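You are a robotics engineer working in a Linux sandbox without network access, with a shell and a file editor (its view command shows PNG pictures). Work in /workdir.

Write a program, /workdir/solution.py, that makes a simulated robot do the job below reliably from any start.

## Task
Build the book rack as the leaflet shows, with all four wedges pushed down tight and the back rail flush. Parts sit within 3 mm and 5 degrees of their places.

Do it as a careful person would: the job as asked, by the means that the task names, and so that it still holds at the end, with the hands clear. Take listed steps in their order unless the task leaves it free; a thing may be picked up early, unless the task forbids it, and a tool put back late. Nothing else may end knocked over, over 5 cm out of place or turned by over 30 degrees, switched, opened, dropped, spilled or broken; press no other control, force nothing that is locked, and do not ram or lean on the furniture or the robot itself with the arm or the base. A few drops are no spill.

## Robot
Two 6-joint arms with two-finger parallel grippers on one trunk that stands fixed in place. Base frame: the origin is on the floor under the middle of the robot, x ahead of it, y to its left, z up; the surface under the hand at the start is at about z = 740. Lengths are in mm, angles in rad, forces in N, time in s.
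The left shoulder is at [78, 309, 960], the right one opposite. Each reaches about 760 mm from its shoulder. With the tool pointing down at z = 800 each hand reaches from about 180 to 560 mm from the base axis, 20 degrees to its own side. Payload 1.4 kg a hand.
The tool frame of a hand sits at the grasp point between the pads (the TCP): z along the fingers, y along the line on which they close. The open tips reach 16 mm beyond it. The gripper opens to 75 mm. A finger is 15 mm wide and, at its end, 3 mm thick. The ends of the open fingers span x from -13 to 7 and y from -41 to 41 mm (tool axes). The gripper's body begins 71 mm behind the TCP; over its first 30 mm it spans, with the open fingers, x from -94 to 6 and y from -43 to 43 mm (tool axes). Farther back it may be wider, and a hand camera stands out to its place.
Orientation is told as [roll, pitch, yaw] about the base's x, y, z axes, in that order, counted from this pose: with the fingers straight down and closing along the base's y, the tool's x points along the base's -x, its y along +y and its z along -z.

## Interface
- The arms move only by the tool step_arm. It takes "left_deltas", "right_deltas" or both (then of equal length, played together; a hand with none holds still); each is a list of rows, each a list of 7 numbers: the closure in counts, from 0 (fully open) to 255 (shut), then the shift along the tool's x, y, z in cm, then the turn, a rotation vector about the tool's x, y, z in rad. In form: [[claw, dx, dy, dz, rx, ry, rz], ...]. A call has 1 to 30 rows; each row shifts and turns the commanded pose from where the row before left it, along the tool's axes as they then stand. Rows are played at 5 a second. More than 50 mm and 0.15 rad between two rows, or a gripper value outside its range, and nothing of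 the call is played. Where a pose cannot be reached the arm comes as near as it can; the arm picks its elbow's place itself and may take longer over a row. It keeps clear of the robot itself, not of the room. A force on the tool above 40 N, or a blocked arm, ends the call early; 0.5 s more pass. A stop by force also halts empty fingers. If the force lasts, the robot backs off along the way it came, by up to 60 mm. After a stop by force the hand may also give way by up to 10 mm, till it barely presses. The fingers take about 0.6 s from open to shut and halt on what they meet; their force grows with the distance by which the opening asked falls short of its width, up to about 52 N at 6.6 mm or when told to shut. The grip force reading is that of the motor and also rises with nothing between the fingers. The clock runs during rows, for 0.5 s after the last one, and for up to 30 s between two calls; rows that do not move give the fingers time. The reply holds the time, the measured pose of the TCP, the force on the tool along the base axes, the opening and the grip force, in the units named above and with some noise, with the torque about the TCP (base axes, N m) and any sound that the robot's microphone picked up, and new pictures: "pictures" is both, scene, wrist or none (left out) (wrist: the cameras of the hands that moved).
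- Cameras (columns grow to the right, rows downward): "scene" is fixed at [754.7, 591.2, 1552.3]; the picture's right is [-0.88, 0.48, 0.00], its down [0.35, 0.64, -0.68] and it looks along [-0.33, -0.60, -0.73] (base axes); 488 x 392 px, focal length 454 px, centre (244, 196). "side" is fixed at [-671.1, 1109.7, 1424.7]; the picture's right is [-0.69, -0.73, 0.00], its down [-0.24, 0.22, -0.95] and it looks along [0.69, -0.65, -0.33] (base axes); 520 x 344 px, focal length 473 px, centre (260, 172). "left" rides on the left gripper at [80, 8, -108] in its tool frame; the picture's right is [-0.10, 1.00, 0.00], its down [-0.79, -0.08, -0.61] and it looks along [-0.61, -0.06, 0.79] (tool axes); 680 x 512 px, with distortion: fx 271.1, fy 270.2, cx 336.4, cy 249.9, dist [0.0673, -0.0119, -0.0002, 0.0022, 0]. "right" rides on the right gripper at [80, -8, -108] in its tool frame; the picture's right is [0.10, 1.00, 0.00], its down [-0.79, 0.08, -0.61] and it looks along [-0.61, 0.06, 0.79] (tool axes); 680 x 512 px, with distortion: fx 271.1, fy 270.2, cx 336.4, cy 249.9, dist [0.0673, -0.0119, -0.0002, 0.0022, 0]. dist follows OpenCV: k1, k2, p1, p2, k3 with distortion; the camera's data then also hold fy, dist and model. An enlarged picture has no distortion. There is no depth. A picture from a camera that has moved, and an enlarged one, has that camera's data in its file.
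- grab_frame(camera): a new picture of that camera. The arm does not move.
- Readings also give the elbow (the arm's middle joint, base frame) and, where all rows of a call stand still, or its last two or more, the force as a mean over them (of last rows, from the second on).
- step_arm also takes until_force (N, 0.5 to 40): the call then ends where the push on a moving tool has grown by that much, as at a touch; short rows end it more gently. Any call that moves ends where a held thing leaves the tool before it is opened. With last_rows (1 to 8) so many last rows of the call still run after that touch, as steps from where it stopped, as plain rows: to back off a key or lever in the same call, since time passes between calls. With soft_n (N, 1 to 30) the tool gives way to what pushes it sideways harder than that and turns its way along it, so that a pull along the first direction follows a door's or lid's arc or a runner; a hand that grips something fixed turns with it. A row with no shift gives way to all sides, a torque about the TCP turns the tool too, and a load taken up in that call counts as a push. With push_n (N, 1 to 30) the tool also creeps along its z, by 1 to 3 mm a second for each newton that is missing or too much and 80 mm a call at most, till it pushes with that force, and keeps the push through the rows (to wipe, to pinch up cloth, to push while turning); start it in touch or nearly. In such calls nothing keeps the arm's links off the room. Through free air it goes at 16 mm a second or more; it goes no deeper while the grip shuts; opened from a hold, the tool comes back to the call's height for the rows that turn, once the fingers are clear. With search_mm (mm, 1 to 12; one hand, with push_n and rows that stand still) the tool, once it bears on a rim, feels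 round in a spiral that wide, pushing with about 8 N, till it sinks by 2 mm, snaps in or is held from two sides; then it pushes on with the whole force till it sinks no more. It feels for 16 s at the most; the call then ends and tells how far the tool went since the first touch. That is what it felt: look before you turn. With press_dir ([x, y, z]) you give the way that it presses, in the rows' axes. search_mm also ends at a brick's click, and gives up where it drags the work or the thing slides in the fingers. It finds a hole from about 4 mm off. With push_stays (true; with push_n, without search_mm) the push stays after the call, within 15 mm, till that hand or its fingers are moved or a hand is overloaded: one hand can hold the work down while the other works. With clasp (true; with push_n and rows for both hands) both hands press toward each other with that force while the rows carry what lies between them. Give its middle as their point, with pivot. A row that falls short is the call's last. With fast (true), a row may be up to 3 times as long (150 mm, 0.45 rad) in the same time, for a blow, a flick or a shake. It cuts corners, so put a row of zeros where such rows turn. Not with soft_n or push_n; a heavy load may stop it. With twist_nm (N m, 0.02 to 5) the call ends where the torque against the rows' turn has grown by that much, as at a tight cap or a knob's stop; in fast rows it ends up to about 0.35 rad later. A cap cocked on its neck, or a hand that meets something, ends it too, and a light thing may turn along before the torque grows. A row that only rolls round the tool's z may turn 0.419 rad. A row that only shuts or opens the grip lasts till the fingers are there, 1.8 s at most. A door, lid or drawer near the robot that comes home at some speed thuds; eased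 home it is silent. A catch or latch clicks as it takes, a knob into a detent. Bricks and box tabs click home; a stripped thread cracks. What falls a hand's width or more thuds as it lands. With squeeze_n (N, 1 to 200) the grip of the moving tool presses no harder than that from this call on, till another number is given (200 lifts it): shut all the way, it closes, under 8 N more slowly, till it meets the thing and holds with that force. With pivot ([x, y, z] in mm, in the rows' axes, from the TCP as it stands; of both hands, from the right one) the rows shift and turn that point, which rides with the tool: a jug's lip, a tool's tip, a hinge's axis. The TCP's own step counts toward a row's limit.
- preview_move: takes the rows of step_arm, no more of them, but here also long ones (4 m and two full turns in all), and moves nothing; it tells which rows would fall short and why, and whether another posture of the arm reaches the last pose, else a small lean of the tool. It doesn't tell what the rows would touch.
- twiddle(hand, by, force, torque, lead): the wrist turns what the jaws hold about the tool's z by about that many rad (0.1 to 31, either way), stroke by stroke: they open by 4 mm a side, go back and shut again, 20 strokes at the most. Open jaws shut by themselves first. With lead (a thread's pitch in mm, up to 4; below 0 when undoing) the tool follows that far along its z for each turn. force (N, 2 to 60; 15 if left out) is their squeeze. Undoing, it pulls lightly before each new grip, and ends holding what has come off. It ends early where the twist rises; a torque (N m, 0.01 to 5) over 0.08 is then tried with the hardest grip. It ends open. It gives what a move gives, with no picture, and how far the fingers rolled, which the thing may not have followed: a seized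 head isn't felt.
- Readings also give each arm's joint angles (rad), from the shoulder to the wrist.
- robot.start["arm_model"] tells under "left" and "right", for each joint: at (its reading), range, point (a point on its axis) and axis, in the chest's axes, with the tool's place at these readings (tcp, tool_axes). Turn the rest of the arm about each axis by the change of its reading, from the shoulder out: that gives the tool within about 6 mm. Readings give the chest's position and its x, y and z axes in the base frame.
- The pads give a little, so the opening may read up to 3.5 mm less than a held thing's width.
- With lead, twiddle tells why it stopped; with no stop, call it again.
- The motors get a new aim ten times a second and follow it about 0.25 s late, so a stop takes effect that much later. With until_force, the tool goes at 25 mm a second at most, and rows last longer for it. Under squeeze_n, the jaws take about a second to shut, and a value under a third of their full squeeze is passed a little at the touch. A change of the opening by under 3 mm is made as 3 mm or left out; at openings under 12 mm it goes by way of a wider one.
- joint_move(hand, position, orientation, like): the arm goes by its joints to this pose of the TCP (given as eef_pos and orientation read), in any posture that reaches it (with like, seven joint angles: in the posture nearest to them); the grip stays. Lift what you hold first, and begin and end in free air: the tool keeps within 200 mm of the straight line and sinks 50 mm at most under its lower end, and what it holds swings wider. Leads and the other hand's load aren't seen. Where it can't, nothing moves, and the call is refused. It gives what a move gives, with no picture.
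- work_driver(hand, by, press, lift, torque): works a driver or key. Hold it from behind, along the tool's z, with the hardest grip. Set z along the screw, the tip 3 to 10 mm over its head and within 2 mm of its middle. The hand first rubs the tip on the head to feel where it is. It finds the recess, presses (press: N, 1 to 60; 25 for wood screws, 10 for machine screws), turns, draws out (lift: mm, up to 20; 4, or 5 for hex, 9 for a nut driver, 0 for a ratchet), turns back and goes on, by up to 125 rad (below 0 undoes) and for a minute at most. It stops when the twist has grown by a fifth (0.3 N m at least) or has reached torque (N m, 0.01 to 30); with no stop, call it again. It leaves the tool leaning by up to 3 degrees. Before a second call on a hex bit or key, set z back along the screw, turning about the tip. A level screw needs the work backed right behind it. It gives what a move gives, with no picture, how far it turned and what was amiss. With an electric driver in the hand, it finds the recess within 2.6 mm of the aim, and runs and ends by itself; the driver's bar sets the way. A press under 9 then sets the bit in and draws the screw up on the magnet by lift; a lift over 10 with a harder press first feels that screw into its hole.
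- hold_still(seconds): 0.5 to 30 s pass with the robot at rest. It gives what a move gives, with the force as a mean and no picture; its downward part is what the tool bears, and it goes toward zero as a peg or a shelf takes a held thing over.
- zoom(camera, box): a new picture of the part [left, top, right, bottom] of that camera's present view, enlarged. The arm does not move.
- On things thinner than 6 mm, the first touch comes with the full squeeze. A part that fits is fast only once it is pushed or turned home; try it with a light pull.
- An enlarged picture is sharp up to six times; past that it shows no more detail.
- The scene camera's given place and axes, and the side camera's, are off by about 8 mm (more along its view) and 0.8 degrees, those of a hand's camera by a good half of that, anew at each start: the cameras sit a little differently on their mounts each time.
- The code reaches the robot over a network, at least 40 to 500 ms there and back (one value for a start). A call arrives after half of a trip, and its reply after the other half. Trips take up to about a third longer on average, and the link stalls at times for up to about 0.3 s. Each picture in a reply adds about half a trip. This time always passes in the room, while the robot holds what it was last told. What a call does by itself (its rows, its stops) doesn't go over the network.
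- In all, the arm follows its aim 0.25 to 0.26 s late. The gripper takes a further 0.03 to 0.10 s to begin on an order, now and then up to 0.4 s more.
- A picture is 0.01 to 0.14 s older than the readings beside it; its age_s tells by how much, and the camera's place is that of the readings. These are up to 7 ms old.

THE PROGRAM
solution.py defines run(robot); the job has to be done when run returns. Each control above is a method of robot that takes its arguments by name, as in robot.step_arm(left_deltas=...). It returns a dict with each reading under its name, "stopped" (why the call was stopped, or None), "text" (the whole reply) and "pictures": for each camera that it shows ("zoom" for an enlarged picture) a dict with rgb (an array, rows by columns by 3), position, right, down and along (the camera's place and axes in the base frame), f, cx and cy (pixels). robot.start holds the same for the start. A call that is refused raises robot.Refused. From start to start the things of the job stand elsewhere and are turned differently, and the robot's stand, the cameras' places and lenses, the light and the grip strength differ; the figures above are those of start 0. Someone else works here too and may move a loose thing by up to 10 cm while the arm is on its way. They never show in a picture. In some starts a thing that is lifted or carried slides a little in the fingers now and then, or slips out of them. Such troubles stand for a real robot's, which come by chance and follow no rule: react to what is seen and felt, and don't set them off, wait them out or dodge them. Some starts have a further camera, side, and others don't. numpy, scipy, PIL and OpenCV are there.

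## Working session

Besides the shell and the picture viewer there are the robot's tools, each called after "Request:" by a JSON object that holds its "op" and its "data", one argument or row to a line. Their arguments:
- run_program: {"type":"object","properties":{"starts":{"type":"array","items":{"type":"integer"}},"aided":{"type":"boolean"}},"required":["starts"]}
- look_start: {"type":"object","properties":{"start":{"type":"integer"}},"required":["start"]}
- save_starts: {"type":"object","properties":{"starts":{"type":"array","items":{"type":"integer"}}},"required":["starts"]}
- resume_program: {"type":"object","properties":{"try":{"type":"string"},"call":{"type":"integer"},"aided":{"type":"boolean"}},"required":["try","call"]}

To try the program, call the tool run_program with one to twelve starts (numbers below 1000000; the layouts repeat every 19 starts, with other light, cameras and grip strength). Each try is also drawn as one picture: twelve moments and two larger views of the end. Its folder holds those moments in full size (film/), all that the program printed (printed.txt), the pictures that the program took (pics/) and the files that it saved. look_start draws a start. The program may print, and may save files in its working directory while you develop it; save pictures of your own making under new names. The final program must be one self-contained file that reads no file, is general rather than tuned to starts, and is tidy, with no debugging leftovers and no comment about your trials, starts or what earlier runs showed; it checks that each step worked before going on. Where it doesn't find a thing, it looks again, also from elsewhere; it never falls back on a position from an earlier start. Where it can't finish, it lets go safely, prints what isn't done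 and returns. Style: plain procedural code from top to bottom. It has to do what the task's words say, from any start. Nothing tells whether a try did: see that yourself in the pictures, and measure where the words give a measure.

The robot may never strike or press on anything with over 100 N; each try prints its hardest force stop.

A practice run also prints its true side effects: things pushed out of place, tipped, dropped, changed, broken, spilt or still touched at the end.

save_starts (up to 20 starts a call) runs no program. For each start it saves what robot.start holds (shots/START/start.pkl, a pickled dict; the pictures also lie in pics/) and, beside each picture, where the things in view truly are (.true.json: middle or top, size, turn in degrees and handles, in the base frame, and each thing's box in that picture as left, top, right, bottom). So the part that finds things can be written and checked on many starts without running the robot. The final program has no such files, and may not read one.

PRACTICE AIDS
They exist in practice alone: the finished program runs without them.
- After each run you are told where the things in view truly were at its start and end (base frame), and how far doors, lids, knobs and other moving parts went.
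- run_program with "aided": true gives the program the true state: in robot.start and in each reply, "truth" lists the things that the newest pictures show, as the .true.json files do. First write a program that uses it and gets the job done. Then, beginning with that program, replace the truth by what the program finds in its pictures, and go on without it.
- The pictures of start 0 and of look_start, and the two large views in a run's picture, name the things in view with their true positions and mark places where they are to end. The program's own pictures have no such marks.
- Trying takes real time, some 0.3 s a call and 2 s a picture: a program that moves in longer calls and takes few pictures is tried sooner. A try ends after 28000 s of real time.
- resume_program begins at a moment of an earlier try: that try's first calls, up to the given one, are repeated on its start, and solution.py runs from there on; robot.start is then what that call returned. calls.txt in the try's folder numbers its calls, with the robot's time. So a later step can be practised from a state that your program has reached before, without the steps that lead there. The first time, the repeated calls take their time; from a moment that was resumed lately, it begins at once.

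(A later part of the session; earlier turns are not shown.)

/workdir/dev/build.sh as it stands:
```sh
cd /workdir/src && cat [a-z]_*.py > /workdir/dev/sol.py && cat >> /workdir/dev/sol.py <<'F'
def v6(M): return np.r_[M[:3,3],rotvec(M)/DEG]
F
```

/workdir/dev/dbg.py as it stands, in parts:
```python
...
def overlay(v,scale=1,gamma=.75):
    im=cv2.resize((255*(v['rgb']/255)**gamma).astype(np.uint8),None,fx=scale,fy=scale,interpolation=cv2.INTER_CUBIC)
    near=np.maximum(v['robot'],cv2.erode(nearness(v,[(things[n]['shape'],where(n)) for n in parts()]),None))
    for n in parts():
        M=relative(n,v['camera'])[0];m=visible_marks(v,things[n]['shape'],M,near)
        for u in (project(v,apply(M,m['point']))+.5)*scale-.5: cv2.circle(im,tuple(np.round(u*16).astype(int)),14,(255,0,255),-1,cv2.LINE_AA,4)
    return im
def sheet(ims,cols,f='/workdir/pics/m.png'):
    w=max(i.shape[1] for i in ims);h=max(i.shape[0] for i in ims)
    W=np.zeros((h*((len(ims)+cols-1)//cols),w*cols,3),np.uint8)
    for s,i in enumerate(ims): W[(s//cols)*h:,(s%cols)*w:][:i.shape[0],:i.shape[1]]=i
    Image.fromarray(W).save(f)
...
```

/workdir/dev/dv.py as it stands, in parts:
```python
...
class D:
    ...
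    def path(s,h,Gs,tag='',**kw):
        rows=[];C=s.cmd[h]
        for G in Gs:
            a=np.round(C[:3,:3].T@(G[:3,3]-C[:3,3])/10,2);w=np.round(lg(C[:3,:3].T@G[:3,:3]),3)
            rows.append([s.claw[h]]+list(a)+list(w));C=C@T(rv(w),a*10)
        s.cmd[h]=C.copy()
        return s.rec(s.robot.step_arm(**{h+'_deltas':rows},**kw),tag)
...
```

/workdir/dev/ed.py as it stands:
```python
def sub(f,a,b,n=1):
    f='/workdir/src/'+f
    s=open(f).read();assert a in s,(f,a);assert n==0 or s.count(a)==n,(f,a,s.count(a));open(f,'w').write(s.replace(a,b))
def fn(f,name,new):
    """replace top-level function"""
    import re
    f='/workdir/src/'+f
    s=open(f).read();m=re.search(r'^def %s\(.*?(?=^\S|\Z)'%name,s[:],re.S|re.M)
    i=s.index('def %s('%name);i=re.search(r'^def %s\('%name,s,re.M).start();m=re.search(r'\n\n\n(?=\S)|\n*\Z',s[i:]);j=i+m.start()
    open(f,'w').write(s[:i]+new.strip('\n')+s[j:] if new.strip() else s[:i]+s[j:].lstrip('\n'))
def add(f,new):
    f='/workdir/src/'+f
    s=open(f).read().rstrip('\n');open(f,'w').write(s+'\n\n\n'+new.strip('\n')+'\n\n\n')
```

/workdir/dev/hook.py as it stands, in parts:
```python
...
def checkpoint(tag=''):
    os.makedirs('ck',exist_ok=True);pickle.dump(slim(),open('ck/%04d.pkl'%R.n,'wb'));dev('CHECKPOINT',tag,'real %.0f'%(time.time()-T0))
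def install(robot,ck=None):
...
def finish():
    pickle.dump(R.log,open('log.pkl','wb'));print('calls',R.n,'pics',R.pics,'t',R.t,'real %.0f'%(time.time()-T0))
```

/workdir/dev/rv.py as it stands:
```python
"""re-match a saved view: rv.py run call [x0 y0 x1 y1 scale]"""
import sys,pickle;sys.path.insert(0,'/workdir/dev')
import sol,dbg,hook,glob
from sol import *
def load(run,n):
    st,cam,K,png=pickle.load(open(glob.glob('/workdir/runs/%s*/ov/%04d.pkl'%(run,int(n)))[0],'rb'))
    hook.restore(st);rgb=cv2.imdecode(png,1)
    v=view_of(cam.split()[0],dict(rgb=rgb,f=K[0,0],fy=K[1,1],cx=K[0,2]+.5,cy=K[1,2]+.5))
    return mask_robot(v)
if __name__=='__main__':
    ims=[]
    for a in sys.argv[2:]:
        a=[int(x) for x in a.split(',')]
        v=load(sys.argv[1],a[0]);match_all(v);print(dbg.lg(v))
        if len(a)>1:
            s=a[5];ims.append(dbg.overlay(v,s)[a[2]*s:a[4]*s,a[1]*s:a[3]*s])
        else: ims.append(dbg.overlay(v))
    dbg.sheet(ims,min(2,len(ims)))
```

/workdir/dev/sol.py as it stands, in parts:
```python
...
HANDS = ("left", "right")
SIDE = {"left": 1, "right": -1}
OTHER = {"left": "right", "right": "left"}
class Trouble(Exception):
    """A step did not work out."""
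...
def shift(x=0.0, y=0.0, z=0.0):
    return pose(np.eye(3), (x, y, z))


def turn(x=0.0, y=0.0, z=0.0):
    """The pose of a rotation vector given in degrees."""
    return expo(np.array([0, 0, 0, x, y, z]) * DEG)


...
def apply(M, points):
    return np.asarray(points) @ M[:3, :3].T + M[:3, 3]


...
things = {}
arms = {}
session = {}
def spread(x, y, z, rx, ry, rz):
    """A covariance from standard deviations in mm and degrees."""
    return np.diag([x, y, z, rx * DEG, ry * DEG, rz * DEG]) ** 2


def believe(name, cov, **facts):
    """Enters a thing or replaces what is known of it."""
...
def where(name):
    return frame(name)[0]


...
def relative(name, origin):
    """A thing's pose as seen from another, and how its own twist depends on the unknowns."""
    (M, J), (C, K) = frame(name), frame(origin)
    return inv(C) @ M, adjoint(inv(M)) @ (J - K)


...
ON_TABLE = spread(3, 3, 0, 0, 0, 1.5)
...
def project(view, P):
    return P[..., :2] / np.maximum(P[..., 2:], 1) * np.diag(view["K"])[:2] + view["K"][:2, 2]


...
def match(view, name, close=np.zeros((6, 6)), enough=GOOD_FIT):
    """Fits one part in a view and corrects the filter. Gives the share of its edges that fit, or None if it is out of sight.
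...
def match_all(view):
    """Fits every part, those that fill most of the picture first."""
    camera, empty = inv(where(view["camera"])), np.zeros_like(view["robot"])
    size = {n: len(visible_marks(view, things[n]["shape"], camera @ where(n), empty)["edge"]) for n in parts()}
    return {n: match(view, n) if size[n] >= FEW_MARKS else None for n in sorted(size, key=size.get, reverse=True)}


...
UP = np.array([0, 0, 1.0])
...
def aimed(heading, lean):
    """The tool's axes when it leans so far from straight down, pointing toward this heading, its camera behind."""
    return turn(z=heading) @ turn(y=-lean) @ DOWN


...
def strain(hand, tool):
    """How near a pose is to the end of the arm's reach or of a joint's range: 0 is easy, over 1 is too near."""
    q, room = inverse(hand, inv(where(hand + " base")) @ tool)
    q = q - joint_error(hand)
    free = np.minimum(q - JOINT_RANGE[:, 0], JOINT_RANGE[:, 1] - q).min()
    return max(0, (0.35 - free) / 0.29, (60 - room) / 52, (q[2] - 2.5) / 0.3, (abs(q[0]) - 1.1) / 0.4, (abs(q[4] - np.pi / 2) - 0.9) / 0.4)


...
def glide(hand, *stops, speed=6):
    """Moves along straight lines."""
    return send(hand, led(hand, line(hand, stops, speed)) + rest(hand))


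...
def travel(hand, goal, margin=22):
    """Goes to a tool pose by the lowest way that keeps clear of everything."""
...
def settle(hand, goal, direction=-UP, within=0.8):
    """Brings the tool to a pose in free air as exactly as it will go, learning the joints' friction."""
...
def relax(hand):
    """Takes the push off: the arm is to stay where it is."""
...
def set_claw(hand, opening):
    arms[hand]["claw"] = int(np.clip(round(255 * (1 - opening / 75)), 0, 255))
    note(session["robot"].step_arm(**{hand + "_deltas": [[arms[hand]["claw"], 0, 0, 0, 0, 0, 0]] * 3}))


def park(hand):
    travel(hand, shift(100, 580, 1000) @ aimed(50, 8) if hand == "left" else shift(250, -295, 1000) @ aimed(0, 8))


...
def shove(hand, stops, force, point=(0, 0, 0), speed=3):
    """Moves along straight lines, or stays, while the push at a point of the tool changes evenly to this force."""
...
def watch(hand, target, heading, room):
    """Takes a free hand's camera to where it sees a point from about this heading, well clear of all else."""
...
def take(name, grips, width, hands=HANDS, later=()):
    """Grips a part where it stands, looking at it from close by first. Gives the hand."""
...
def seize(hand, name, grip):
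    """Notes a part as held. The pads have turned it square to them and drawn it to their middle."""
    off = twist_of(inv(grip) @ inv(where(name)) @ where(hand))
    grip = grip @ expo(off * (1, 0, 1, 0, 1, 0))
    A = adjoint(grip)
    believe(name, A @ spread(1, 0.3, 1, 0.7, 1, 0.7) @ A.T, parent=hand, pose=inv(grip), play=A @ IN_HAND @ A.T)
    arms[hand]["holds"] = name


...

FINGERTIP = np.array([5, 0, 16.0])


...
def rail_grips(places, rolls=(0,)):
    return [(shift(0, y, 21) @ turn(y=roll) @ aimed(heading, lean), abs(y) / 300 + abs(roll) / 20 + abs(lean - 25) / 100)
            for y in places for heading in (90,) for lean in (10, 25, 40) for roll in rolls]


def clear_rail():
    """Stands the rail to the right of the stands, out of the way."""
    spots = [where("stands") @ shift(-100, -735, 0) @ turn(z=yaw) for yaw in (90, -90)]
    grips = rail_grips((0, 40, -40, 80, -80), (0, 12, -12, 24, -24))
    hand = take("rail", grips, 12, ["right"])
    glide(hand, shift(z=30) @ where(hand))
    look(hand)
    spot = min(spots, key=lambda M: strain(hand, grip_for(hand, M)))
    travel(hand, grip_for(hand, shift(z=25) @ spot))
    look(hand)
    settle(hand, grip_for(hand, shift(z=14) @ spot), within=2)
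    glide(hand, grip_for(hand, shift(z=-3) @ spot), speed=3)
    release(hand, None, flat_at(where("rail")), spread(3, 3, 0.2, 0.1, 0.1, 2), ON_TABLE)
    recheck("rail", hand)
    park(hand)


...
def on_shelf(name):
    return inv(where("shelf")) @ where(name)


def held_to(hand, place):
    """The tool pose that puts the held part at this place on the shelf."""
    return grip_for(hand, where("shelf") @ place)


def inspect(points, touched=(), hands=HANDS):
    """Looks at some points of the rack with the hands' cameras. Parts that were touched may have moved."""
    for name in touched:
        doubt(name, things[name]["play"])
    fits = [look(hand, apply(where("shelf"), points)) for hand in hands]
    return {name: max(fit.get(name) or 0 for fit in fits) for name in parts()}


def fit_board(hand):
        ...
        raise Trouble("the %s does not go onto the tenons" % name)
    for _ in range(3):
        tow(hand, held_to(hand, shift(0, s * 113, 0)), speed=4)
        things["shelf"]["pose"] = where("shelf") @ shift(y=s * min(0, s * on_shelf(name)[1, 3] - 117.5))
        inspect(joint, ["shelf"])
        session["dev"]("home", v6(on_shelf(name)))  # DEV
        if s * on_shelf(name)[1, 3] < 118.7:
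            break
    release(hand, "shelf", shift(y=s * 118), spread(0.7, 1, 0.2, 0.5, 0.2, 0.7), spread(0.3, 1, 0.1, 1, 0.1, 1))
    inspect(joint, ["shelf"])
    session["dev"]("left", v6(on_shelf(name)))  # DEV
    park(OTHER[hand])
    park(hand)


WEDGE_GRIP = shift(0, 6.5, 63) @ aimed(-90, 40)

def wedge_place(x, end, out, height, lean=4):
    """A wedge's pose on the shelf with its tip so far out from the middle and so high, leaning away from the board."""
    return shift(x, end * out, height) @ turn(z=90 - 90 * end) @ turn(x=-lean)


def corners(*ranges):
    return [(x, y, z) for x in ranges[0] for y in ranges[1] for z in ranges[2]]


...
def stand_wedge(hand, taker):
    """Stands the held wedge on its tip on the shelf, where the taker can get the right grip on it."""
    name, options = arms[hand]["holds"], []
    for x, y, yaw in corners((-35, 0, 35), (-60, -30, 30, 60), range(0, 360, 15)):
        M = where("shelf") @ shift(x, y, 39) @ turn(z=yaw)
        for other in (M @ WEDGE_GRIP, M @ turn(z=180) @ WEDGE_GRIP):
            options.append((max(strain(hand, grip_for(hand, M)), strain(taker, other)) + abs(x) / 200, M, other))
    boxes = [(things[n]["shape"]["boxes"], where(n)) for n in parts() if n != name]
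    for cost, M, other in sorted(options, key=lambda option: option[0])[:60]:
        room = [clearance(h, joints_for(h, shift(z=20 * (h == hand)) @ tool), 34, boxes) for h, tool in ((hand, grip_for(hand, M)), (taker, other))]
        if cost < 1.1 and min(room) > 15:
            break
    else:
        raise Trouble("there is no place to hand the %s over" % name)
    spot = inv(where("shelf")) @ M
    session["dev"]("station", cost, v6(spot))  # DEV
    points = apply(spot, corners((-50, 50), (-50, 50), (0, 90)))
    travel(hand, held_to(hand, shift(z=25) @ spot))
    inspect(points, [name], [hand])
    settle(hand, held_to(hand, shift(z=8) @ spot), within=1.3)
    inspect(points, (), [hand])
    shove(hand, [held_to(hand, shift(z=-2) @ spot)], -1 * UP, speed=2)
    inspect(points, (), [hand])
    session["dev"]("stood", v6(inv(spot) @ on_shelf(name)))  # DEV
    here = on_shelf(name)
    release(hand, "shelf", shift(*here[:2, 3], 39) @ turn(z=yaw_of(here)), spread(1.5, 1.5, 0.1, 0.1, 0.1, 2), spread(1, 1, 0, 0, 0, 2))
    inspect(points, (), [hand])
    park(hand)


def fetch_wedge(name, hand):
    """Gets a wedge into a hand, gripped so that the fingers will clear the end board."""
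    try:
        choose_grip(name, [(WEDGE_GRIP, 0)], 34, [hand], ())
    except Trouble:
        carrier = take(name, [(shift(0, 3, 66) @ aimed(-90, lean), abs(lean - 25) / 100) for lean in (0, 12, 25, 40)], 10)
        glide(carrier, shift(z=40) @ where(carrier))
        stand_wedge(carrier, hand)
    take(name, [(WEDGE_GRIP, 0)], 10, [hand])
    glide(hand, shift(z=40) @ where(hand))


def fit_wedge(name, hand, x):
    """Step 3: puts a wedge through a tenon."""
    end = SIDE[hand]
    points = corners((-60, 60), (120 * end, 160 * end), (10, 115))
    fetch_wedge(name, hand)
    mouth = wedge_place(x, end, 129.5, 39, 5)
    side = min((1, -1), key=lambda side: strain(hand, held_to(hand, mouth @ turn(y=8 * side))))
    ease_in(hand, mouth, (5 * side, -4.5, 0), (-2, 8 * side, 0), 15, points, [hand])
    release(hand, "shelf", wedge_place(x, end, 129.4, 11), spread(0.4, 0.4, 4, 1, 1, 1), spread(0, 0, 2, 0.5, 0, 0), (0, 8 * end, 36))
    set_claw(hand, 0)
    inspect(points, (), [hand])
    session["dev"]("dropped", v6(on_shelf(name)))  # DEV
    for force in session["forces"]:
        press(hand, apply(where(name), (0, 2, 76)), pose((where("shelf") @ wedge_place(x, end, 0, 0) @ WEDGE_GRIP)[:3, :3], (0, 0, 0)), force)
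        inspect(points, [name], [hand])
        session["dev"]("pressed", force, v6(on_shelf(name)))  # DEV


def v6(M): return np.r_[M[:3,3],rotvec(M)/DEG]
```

```bash
cd /workdir; grep -v ' see \| settle ' runs/024*/dev.txt
```

```text
138 0 grip wedge 4 0.14 left 0
138 0 grip wedge 4 0.14 left 0
147 387 grasp error [-1.19 -0.76 -0.92  0.23 -0.11 -0.25]
148 388 closed 8.9 [-1.4  -0.66 -0.74  0.24 -0.11 -0.16]
156 408 hover [-0.91  0.18 -1.27 -0.28  0.05  0.21] [-1.69  2.22  7.97 -1.94  7.65  0.02]
161 417 in [ -0.33   3.58 -19.18   0.6   -0.05   0.09]
166 424 dropped [ 32.   129.06   6.07  -5.03   0.58   0.52]
171 438 press 4 [1.1, -0.5, 3.4] [ 0.92 -2.34  0.06  0.41  0.13 -0.3 ]
174 440 pressed 4 [ 31.93 129.04   5.52  -4.11   0.52   0.63]
177 448 press 8 [-0.4, 0.2, 6.4] [ 3.48 -2.7  -0.57  0.32  0.6  -0.62]
181 453 pressed 8 [ 31.84 129.03   5.11  -3.81   0.56   0.75]
186 466 press 12 [-1.1, 0.2, 10.8] [ 4.1  -3.31  0.26  0.27  0.79 -0.38]
190 471 pressed 12 [ 31.78 129.02   4.58  -3.67   0.59   0.87]
193 479 press 16 [1.3, -1.1, 14.8] [ 5.34 -5.04  1.26  0.57  0.76 -0.67]
197 484 pressed 16 [ 31.74 128.99   3.92  -3.72   0.58   0.91]
202 498 press 20 [1.5, -1.1, 16.6] [ 5.79 -4.17  1.72  0.53  0.86 -0.61]
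206 503 pressed 20 [ 31.72 129.01   3.38  -3.66   0.57   0.94]
210 514 press 25 [-3.1, 1.4, 21.4] [ 9.31 -6.39  3.01  0.91  1.5  -1.09]
214 519 pressed 25 [ 31.72 128.97   2.38  -3.29   0.55   1.01]
214 519 CHECKPOINT wedge 4 real 216
215 522 grip wedge 3 0.0 left 0
215 522 grip wedge 3 0.0 left 0
223 541 grasp error [ 1.32 -3.04  2.46  0.34  0.04 -0.49]
224 542 closed 9.2 [ 1.41 -0.7   2.26 -0.12  0.09 -0.11]
232 563 hover [ 0.9  -0.73  0.44  0.27  0.23  0.03] [-3.54  2.6   5.69 -1.79  8.19 -0.22]
237 572 in [ -0.52   3.97 -18.32   0.52  -0.49   0.11]
242 579 dropped [-32.19 129.08   6.59  -5.4   -1.15  -0.4 ]
246 590 press 4 [2.1, -0.7, 2.8] [ 1.34 -2.39 -0.13  0.33  0.34  0.01]
249 593 pressed 4 [-32.23 129.02   6.31  -5.75  -1.05  -0.61]
252 601 press 8 [-0.4, -0.1, 2.0] [ 22.37 -13.51  -0.41   1.08   3.85  -2.19]
256 606 pressed 8 [-32.28 128.99   6.18  -6.12  -1.01  -0.8 ]
260 617 press 12 [0.8, -0.2, 9.2] [ 3.19 -2.27  0.9   0.08  0.69 -0.33]
264 622 pressed 12 [-32.26 128.88   5.25  -6.49  -1.    -0.92]
267 630 press 16 [1.3, -0.1, 12.0] [ 5.3  -4.31  0.74  0.59  0.89 -0.88]
271 634 pressed 16 [-32.26 128.83   5.01  -7.07  -0.97  -0.96]
274 642 press 20 [0.5, -0.6, 17.0] [ 6.81 -7.38  1.96  1.11  0.97 -0.86]
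278 647 pressed 20 [-32.25 128.76   4.47  -7.38  -0.95  -0.97]
281 655 press 25 [0.2, 0.7, 3.3] [ 90.3  -56.83  -3.91   6.65  18.09 -10.51]
285 661 pressed 25 [-32.24 128.81   4.44  -7.32  -0.96  -0.95]
285 661 CHECKPOINT wedge 3 real 375
```

```bash
cd /workdir; cat > /tmp/t.py <<'E'
import sys,pickle;sys.path.insert(0,'/workdir/dev')
from rv import *
ims=[]
for run,ns,h,w,x,tr in (('021',(175,),'left','wedge 4',32,5),('023',(206,),'right','wedge 4',32,6),('023',(241,),'right','wedge 3',-32,6),('023',(274,320),'left','wedge 2',32,5),('023',(320,),'left','wedge 1',-32,4),
   ('024',(166,174,181,190,197,206,214,242,285),'left','wedge 4',32,4),('024',(242,249,264,271,278,285),'left','wedge 3',-32,3)):
  for n in ns:
    v=load(run,n)
    believe(w,spread(.3,.2,3,.3,.7,.7),parent='shelf',pose=wedge_place(x,SIDE[h],129.5,6),play=np.zeros((6,6)))
    match_all(v);match(v,w)
    print(run,n,w,tr,dbg.v6(on_shelf(w)),[(l[1],float(l[3])) for l in v['log'] if l[0]==w],dbg.v6(on_shelf(h+' board')))
    if n in (175,206,166,214,242,285) :
        u=project(v,apply(relative(w,v['camera'])[0],(0,0,40))).astype(int)
        ims.append(dbg.overlay(v,2,.55)[max(0,2*u[1]-330):2*u[1]+330,max(0,2*u[0]-110):2*u[0]+110])
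dbg.sheet(ims,8)
E
python3 /tmp/t.py
```

```text
021 175 wedge 4 5 [ 31.9  129.48   5.71  -3.96   0.58  -0.11] [(66, 0.95), (65, 0.96)] [  0.72 117.81   0.74   0.85   0.14   0.02]
023 206 wedge 4 6 [  32.16 -129.52    5.44    0.12   -6.19  179.66] [(66, 0.77), (67, 0.81)] [  -0.76 -116.22   -0.14   -0.21   -0.01   -0.02]
023 241 wedge 3 6 [ -32.07 -129.53    6.39   -0.28   -6.21  179.48] [(57, 0.95), (59, 0.92)] [  -0.27 -116.3     0.1    -0.12   -0.26   -0.31]
023 274 wedge 2 5 [ 31.96 129.47   5.23  -4.04  -0.26   0.5 ] [(63, 0.85), (67, 0.77)] [  0.15 116.96   0.08  -0.3   -0.13   0.28]
023 320 wedge 2 5 [ 32.03 129.49   5.76  -3.92  -0.61  -0.08] [(89, 0.96), (90, 0.96)] [ -0.01 117.05   0.42   0.83  -0.21   0.33]
023 320 wedge 1 4 [-32.05 129.45   5.04  -3.87  -0.53   0.31] [(62, 0.93), (66, 0.85)] [  0.01 117.02   0.42   0.81  -0.23   0.34]
024 166 wedge 4 4 [ 32.01 129.51   6.25  -3.84   0.57   0.53] [(65, 0.97), (62, 1.0)] [  0.22 116.17   0.01  -0.54  -0.12   0.14]
024 174 wedge 4 4 [ 31.9  129.47   5.53  -3.85   0.41   0.34] [(63, 1.0), (61, 1.0)] [  0.21 116.2    0.04  -0.55  -0.12   0.16]
024 181 wedge 4 4 [ 31.89 129.45   5.25  -3.82   0.48   0.43] [(64, 1.0), (62, 1.0)] [  0.19 116.22   0.06  -0.54  -0.12   0.16]
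024 190 wedge 4 4 [ 31.9  129.42   4.8   -3.82   0.49   0.5 ] [(64, 0.99), (61, 0.99)] [  0.17 116.23   0.06  -0.52  -0.13   0.17]
024 197 wedge 4 4 [ 31.9  129.4    4.02  -3.82   0.3    0.6 ] [(64, 0.9), (62, 0.93)] [  0.15 116.23   0.06  -0.51  -0.13   0.17]
024 206 wedge 4 4 [ 31.95 129.36   3.46  -3.81   0.14   0.53] [(62, 0.85), (64, 0.85)] [  0.13 116.23   0.05  -0.49  -0.13   0.17]
024 214 wedge 4 4 [ 31.85 129.28   2.66  -3.99   0.44   0.52] [(63, 0.87), (66, 0.87)] [  0.14 116.26   0.06  -0.46  -0.14   0.17]
024 242 wedge 4 4 [ 32.21 129.34   3.71  -3.86  -0.08   0.11] [(90, 0.97), (88, 0.98)] [  0.12 117.2    0.27   0.86  -0.3    0.41]
024 285 wedge 4 4 [ 32.23 129.42   4.84  -3.84  -0.07   0.01] [(88, 0.97), (90, 0.89)] [  0.17 117.18   0.33   0.82  -0.31   0.44]
024 242 wedge 3 3 [-32.17 129.47   5.52  -4.06  -1.24  -0.27] [(65, 0.88), (63, 0.85)] [  0.12 117.19   0.26   0.87  -0.3    0.42]
024 249 wedge 3 3 [-32.04 129.44   4.97  -4.03  -1.01   0.17] [(64, 0.84), (63, 0.88)] [  0.12 117.25   0.29   0.94  -0.3    0.44]
024 264 wedge 3 3 [-32.03 129.42   4.74  -3.89  -1.11   0.69] [(63, 0.92), (62, 0.97)] [  0.13 117.28   0.32   0.94  -0.31   0.44]
024 271 wedge 3 3 [-32.13 129.42   3.95  -3.79  -1.14   0.39] [(61, 0.86), (66, 0.93)] [  0.14 117.23   0.32   0.88  -0.31   0.45]
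024 278 wedge 3 3 [-32.05 129.35   3.3   -3.82  -1.19   0.56] [(61, 0.82), (65, 0.83)] [  0.15 117.2    0.33   0.84  -0.31   0.45]
024 285 wedge 3 3 [-32.24 129.33   3.19  -3.89  -1.22  -0.13] [(61, 0.75), (65, 0.8)] [  0.17 117.18   0.33   0.82  -0.31   0.44]
```

View /workdir/pics/m.png

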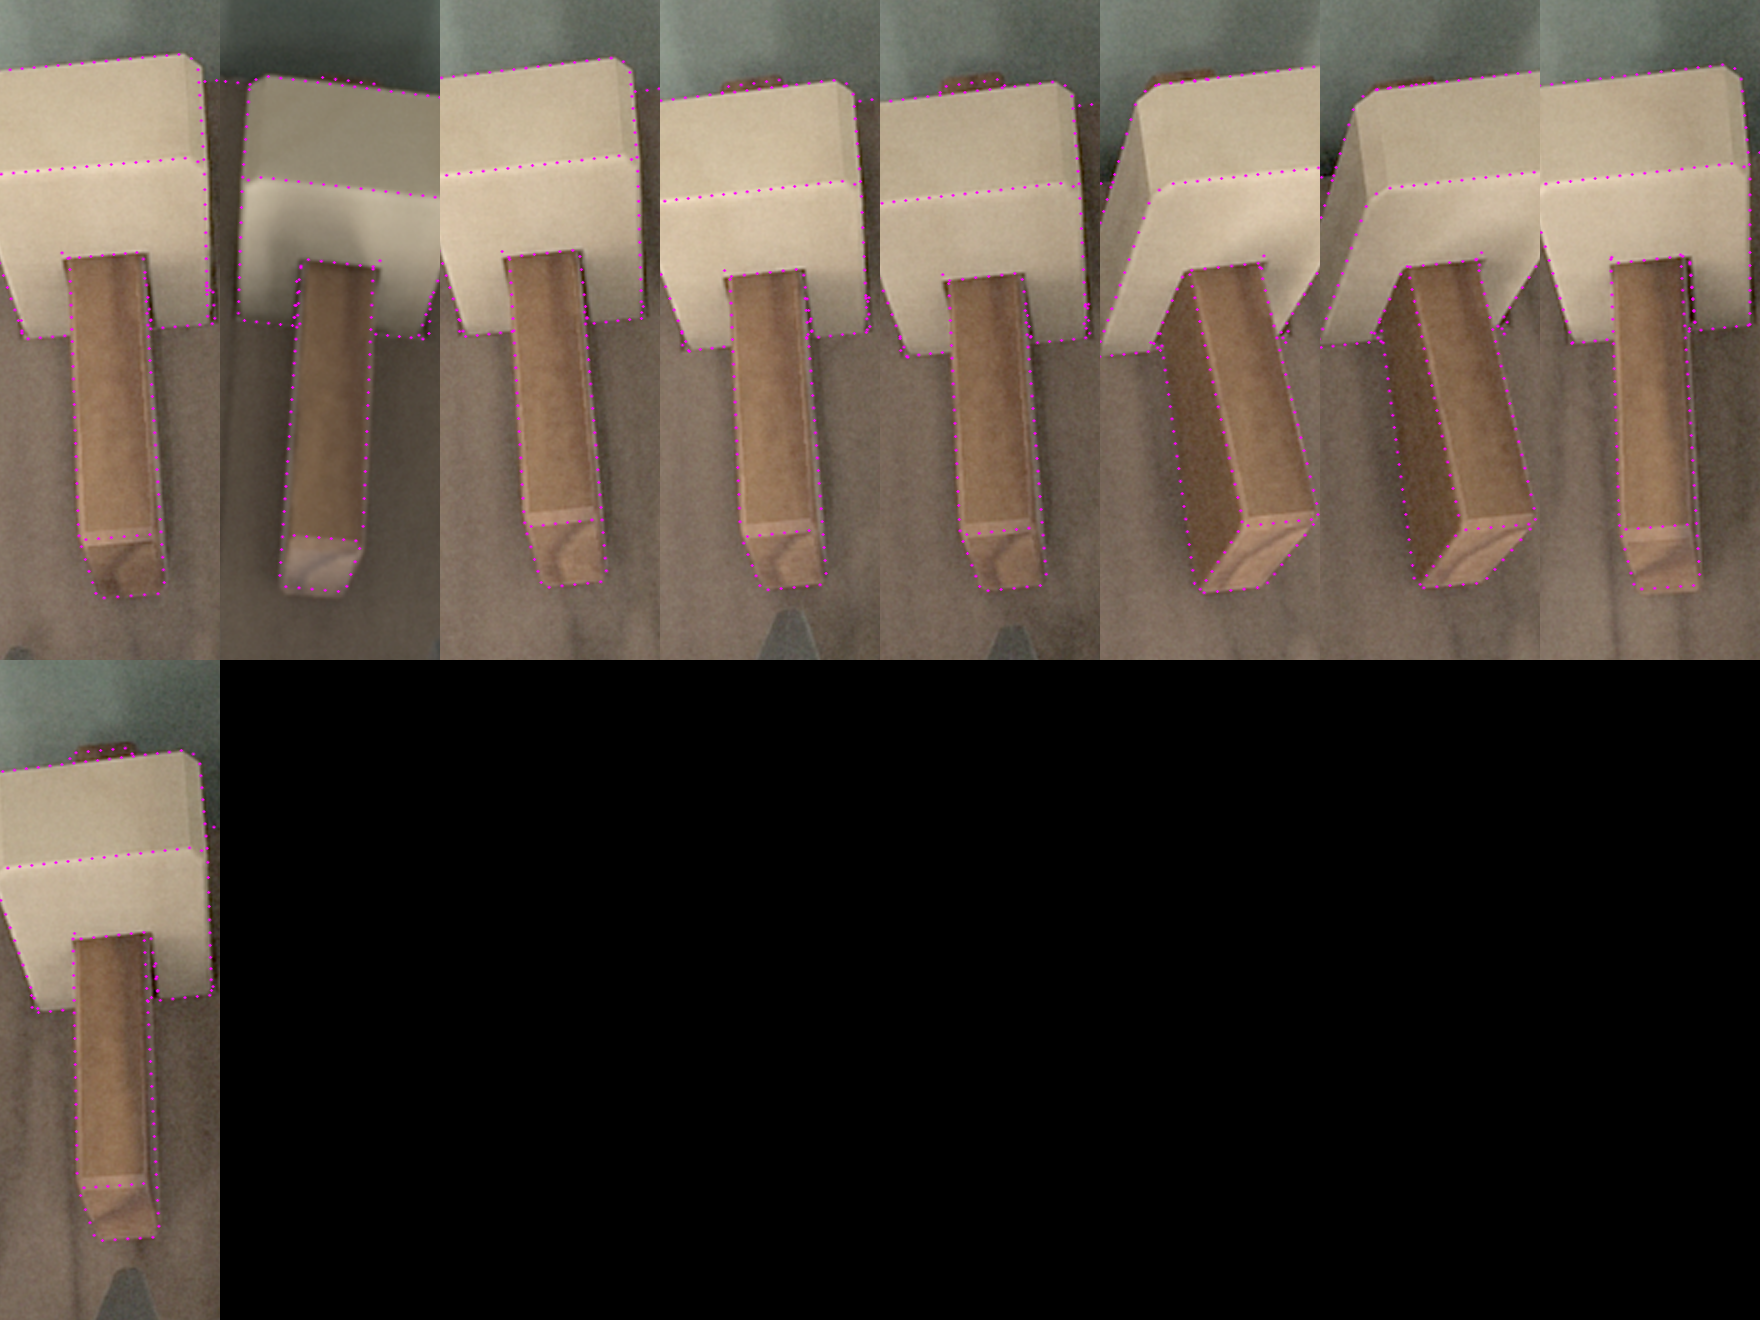

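```bash
cd /workdir; cat > /tmp/e.py <<'E'
import sys;sys.path.insert(0,'/workdir/dev')
from ed import *
fn('g_hands.py','press','')
sub('g_hands.py','FINGERTIP = np.array([5, 0, 16.0])\n','')
fn('g_hands.py','release','''
def release(hand, parent, place, cov, play):
    """Opens the hand. The part is then taken to be at this place on its parent."""
    name = arms[hand]["holds"]
    relax(hand)
    set_claw(hand, arms[hand]["opening"] + 18)
    arms[hand]["holds"] = None
    believe(name, cov, parent=parent, pose=place, play=play)


def lift(hand, height=40):
    glide(hand, shift(z=height) @ where(hand))
''')
s=open('/workdir/src/h_steps.py').read()
s=s.replace('spread(3, 3, 0.2, 0.1, 0.1, 2), ON_TABLE)\n    recheck','spread(3, 3, 0.2, 0.1, 0.1, 2), ON_TABLE)\n    lift(hand)\n    recheck')
s=s.replace('spread(3, 3, 0.2, 0.1, 0.1, 2), ON_TABLE)\n        recheck','spread(3, 3, 0.2, 0.1, 0.1, 2), ON_TABLE)\n        lift(hand)\n        recheck')
s=s.replace('spread(0.3, 1, 0.1, 1, 0.1, 1))\n','spread(0.3, 1, 0.1, 1, 0.1, 1))\n    lift(hand)\n')
s=s.replace('spread(1, 1, 0, 0, 0, 2))\n','spread(1, 1, 0, 0, 0, 2))\n    lift(hand)\n')
s=s.replace('glide(hand, shift(z=30) @ where(hand))','lift(hand, 30)').replace('glide(hand, shift(z=40) @ where(hand))','lift(hand)').replace('glide(carrier, shift(z=40) @ where(carrier))','lift(carrier)')
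s=s.replace('shift(0, 6.5, 63)','shift(0, 7.5, 63)')
open('/workdir/src/h_steps.py','w').write(s)
sub('g_hands.py','spread(1, 0.3, 1, 0.7, 1, 0.7)','spread(1, 0.3, 1, 0.7, 1.2, 0.7)')
fn('h_steps.py','ease_in','''
def ease_in(hand, mouth, corner, tilt, points, watchers, back=2.5, hover=6, depth=12, force=2):
    """Works the held part into a tight opening: tilted, one corner first, over to the walls beside it, then straight down.

    mouth is the part's place on the shelf when that corner is level with the rim."""
    name, corner = arms[hand]["holds"], np.array(corner, float)
    toward = np.sign(corner) * (1, 1, 0)

    def tool(share, aside, height):
        return held_to(hand, shift(z=height) @ mouth @ shift(*corner - aside * toward) @ turn(*share * np.array(tilt)) @ shift(*-corner))

    travel(hand, tool(1, back + 1.5, hover + 12))
    for camera in watchers[1:]:
        watch(camera, apply(where("shelf"), np.mean(points, 0)), session["watch"], 110)
    inspect(points, (), watchers)
    for _ in range(6):
        settle(hand, tool(1, back, hover), within=1.3)
        inspect(points, (), watchers)
        session["dev"]("hover", v6(inv(tool(1, back, hover)) @ where(hand)), v6(inv(mouth) @ on_shelf(name)))  # DEV
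        sideways, point = 2 * (where("shelf") @ mouth)[:3, :3] @ toward / norm(toward), apply(things[name]["pose"], corner)
        shove(hand, [tool(1, back, hover - 8), tool(1, back, -2)], -force * UP, point, 2)
        if session.get("slow"): inspect(points, (), watchers); session["dev"]("down", v6(inv(mouth) @ on_shelf(name)))  # DEV
        shove(hand, [tool(1, 0, -3)], sideways - 2 * UP, point, 0.7)
        if session.get("slow"): inspect(points, (), watchers); session["dev"]("wall", v6(inv(mouth) @ on_shelf(name)))  # DEV
        shove(hand, [tool(0, 0, -5)], sideways - 2 * UP, point)
        if session.get("slow"): inspect(points, (), watchers); session["dev"]("straight", v6(inv(mouth) @ on_shelf(name)))  # DEV
        shove(hand, [tool(0, 0.3, -depth)], -(force + 1) * UP, point)
        inspect(points, ["shelf"], watchers)
        session["dev"]("in", v6(inv(mouth) @ on_shelf(name)))  # DEV
        if on_shelf(name)[2, 3] < mouth[2, 3] - 6:
            return
        relax(hand)
        glide(hand, tool(0, 1, hover + 4), tool(1, back, hover + 6))
    raise Trouble("the %s does not go in" % name)


def bear_down(hand, name, force, point):
    """Pushes a gripped part straight down at one of its points."""
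    relax(hand)
    shove(hand, [], -force * UP, apply(relative(name, hand)[0], point))
    session["dev"]("bear", force, session["robot"].last[hand + "_ft_force"])  # DEV
    relax(hand)
''')
fn('h_steps.py','fit_wedge','''
def fit_wedge(name, hand, x):
    """Step 3: puts a wedge through a tenon, lets it settle, grips it anew and pushes it down tight."""
    end = SIDE[hand]
    points = corners((-60, 60), (120 * end, 160 * end), (10, 115))
    fetch_wedge(name, hand)
    mouth = wedge_place(x, end, 129.5, 39, 5)
    side = min((1, -1), key=lambda side: strain(hand, held_to(hand, mouth @ turn(y=8 * side))))
    ease_in(hand, mouth, (5 * side, -4.5, 0), (-2, 8 * side, 0), points, [hand], depth=18)
    release(hand, "shelf", wedge_place(x, end, 129.5, 7), spread(0.3, 0.2, 3, 0.3, 0.7, 0.7), spread(0, 0.2, 2, 0.3, 0, 0))
    inspect(points, (), [hand])
    session["dev"]("dropped", v6(on_shelf(name)))  # DEV
    for force in (17, 21, 25):
        glide(hand, where(name) @ shift(y=1) @ WEDGE_GRIP, speed=3)
        set_claw(hand, 0)
        bear_down(hand, name, force, (0, 0, 30))
        set_claw(hand, 28)
        glide(hand, where(name) @ shift(0, 2, 25) @ WEDGE_GRIP)
        inspect(points, ["shelf", name], [hand])
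        session["dev"]("pressed", force, v6(on_shelf(name)))  # DEV
        if on_shelf(name)[2, 3] < 6.2:
            break
    lift(hand, 20)
    park(hand)


def fit_divider():
    """Step 4: sets the divider's tab into the slot of the shelf."""
    hand, seat = "right", shift(z=28)
    points = corners((-70, 70), (-40, 40), (20, 125))
    take("divider", [(shift(0, 0, 55) @ aimed(0, lean), abs(lean - 20) / 50) for lean in (10, 20, 30, 40)], 12, [hand], [where("shelf") @ seat])
    lift(hand)
    session["watch"] = -50
    ease_in(hand, shift(z=39), (-25, 6, 0), (-8, -7, 0), points, [hand, OTHER[hand]], depth=11)
    bear_down(hand, "divider", 8, (0, 0, 11))
    release(hand, "shelf", seat, spread(0.4, 0.3, 1, 0.5, 0.5, 0.6), spread(0.2, 0.2, 1, 0.5, 1, 0.3))
    lift(hand, 55)
    inspect(points, ["shelf"])
    session["dev"]("divider", v6(on_shelf("divider")))  # DEV
    park(OTHER[hand])
    park(hand)


def fit_rail():
    """Step 5: lets the rail down over the boards, slides it back into their notches and pushes it flush."""
    hand, seat = "right", shift(49, 0, 92)
    points = corners((25, 70), (-145, 145), (80, 150))
    take("rail", rail_grips((-60,)), 12, [hand], [where("shelf") @ seat])
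    lift(hand)
    session["watch"] = -25
    ease_in(hand, shift(z=13.5) @ seat, (6, 0, 14.5), (0, 10, 0), points, [hand, OTHER[hand]], back=7, hover=20, depth=14, force=4)
    bear_down(hand, "rail", 10, (0, -20, 14))
    release(hand, "shelf", seat, spread(0.6, 0.6, 1.5, 0.7, 2, 0.3), spread(0.2, 0.2, 1, 0.5, 1, 0.1))
    lift(hand)
    inspect(points, ["shelf"])
    session["dev"]("rail", v6(on_shelf("rail")))  # DEV
    park(OTHER[hand])
    park(hand)
''')
E
python3 /tmp/e.py; sh dev/build.sh; grep -n CHECK runs/023*/dev.txt; tail -3 runs/023*/calls.txt
cat > solution.py <<'E'
import sys
sys.path.insert(0,'/workdir/dev')
import sol,hook
from sol import *
from hook import dev
def run(robot):
    R=hook.install(robot,'/workdir/runs/023_start16/ck/0322.pkl')
    for h in HANDS: arms[h]['push']=np.zeros(6)
    session['slow']=1
    try:
        fit_divider();hook.checkpoint('divider')
        fit_rail();hook.checkpoint('rail')
    except Trouble as e: print(e)
    finally: hook.finish()
E
```

```text
45:207 521 CHECKPOINT wedge 4 real 261
72:242 598 CHECKPOINT wedge 3 real 394
97:276 665 CHECKPOINT wedge 2 real 521
128:322 752 CHECKPOINT wedge 1 real 682
320 743.4 s zoom
321 750.9 s step_arm
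322 751.8 s step_arm
```

Request:
{"op": "resume_program", "data": {
  "try": "023_start16",
  "call": 322
}}

```text
start 16: the program ran to its end; ended at 784 s after 13 calls; force stops 0; side effects: rack divider is still touched; picture: runs/025_start16/film.png
truly, at the start (base frame, mm): maple shelf middle [544.0, -61.0, 759.0], turned 108.0 degrees; walnut end board middle [515.0, 255.0, 806.0], turned -90.0 degrees; walnut end board middle [515.0, -315.0, 806.0], turned -90.0 degrees; cherry wedge middle [340.0, 260.0, 782.0], turned -90.0 degrees; cherry wedge middle [340.0, 210.0, 782.0], turned -90.0 degrees; cherry wedge middle [340.0, 160.0, 782.0], turned -90.0 degrees; cherry wedge middle [340.0, 110.0, 782.0], turned -90.0 degrees; cherry divider middle [515.0, -385.0, 793.0], turned -90.0 degrees; notched back rail middle [315.0, -62.0, 754.0], turned -74.0 degrees; cherry cap middle [370.0, 490.0, 749.0], turned -90.0 degrees; cherry cap middle [425.0, 490.0, 749.0], turned -90.0 degrees; cherry cap middle [480.0, 490.0, 749.0], turned -90.0 degrees
truly, at the end (base frame, mm): maple shelf middle [352.0, -121.0, 759.0], turned 89.0 degrees; walnut end board middle [354.0, -4.0, 800.0], turned -91.0 degrees; walnut end board middle [351.0, -238.0, 800.0], turned -91.0 degrees; cherry wedge middle [319.0, -253.0, 784.0], turned -91.0 degrees; cherry wedge middle [386.0, 11.0, 784.0], turned -91.0 degrees; cherry wedge middle [322.0, 12.0, 783.0], turned -91.0 degrees; cherry divider middle [350.0, -119.0, 840.0], turned -91.0 degrees; notched back rail middle [420.0, -478.0, 754.0], turned -180.0 degrees; grooved post middle [370.0, 730.0, 826.0], turned 180.0 degrees; notched strip middle [370.0, 600.0, 748.0], turned -90.0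 degrees; cherry cap middle [370.0, 490.0, 749.0], turned -90.0 degrees; grooved post middle [435.0, 730.0, 826.0], turned 90.0 degrees; notched strip middle [425.0, 600.0, 748.0], turned -90.0 degrees; cherry cap middle [425.0, 490.0, 749.0], turned -90.0 degrees; notched strip middle [480.0, 600.0, 748.0], turned -90.0 degrees; book rack leaflet middle [784.0, 17.0, 873.0], turned -96.0 degrees
the left hand finds no place to watch from
calls 335 pics 2 t 784.2 real 476
```

```bash
cd /workdir; grep -v ' see \| settle ' runs/025*/dev.txt
```

```text
322 0 grip divider 0.0 right 0
330 770 grasp error [-0.75 -0.63 -2.42 -0.06 -0.18 -0.14]
331 772 closed 11.1 [-0.75 -0.34 -2.42 -0.05 -0.18 -0.14]
```

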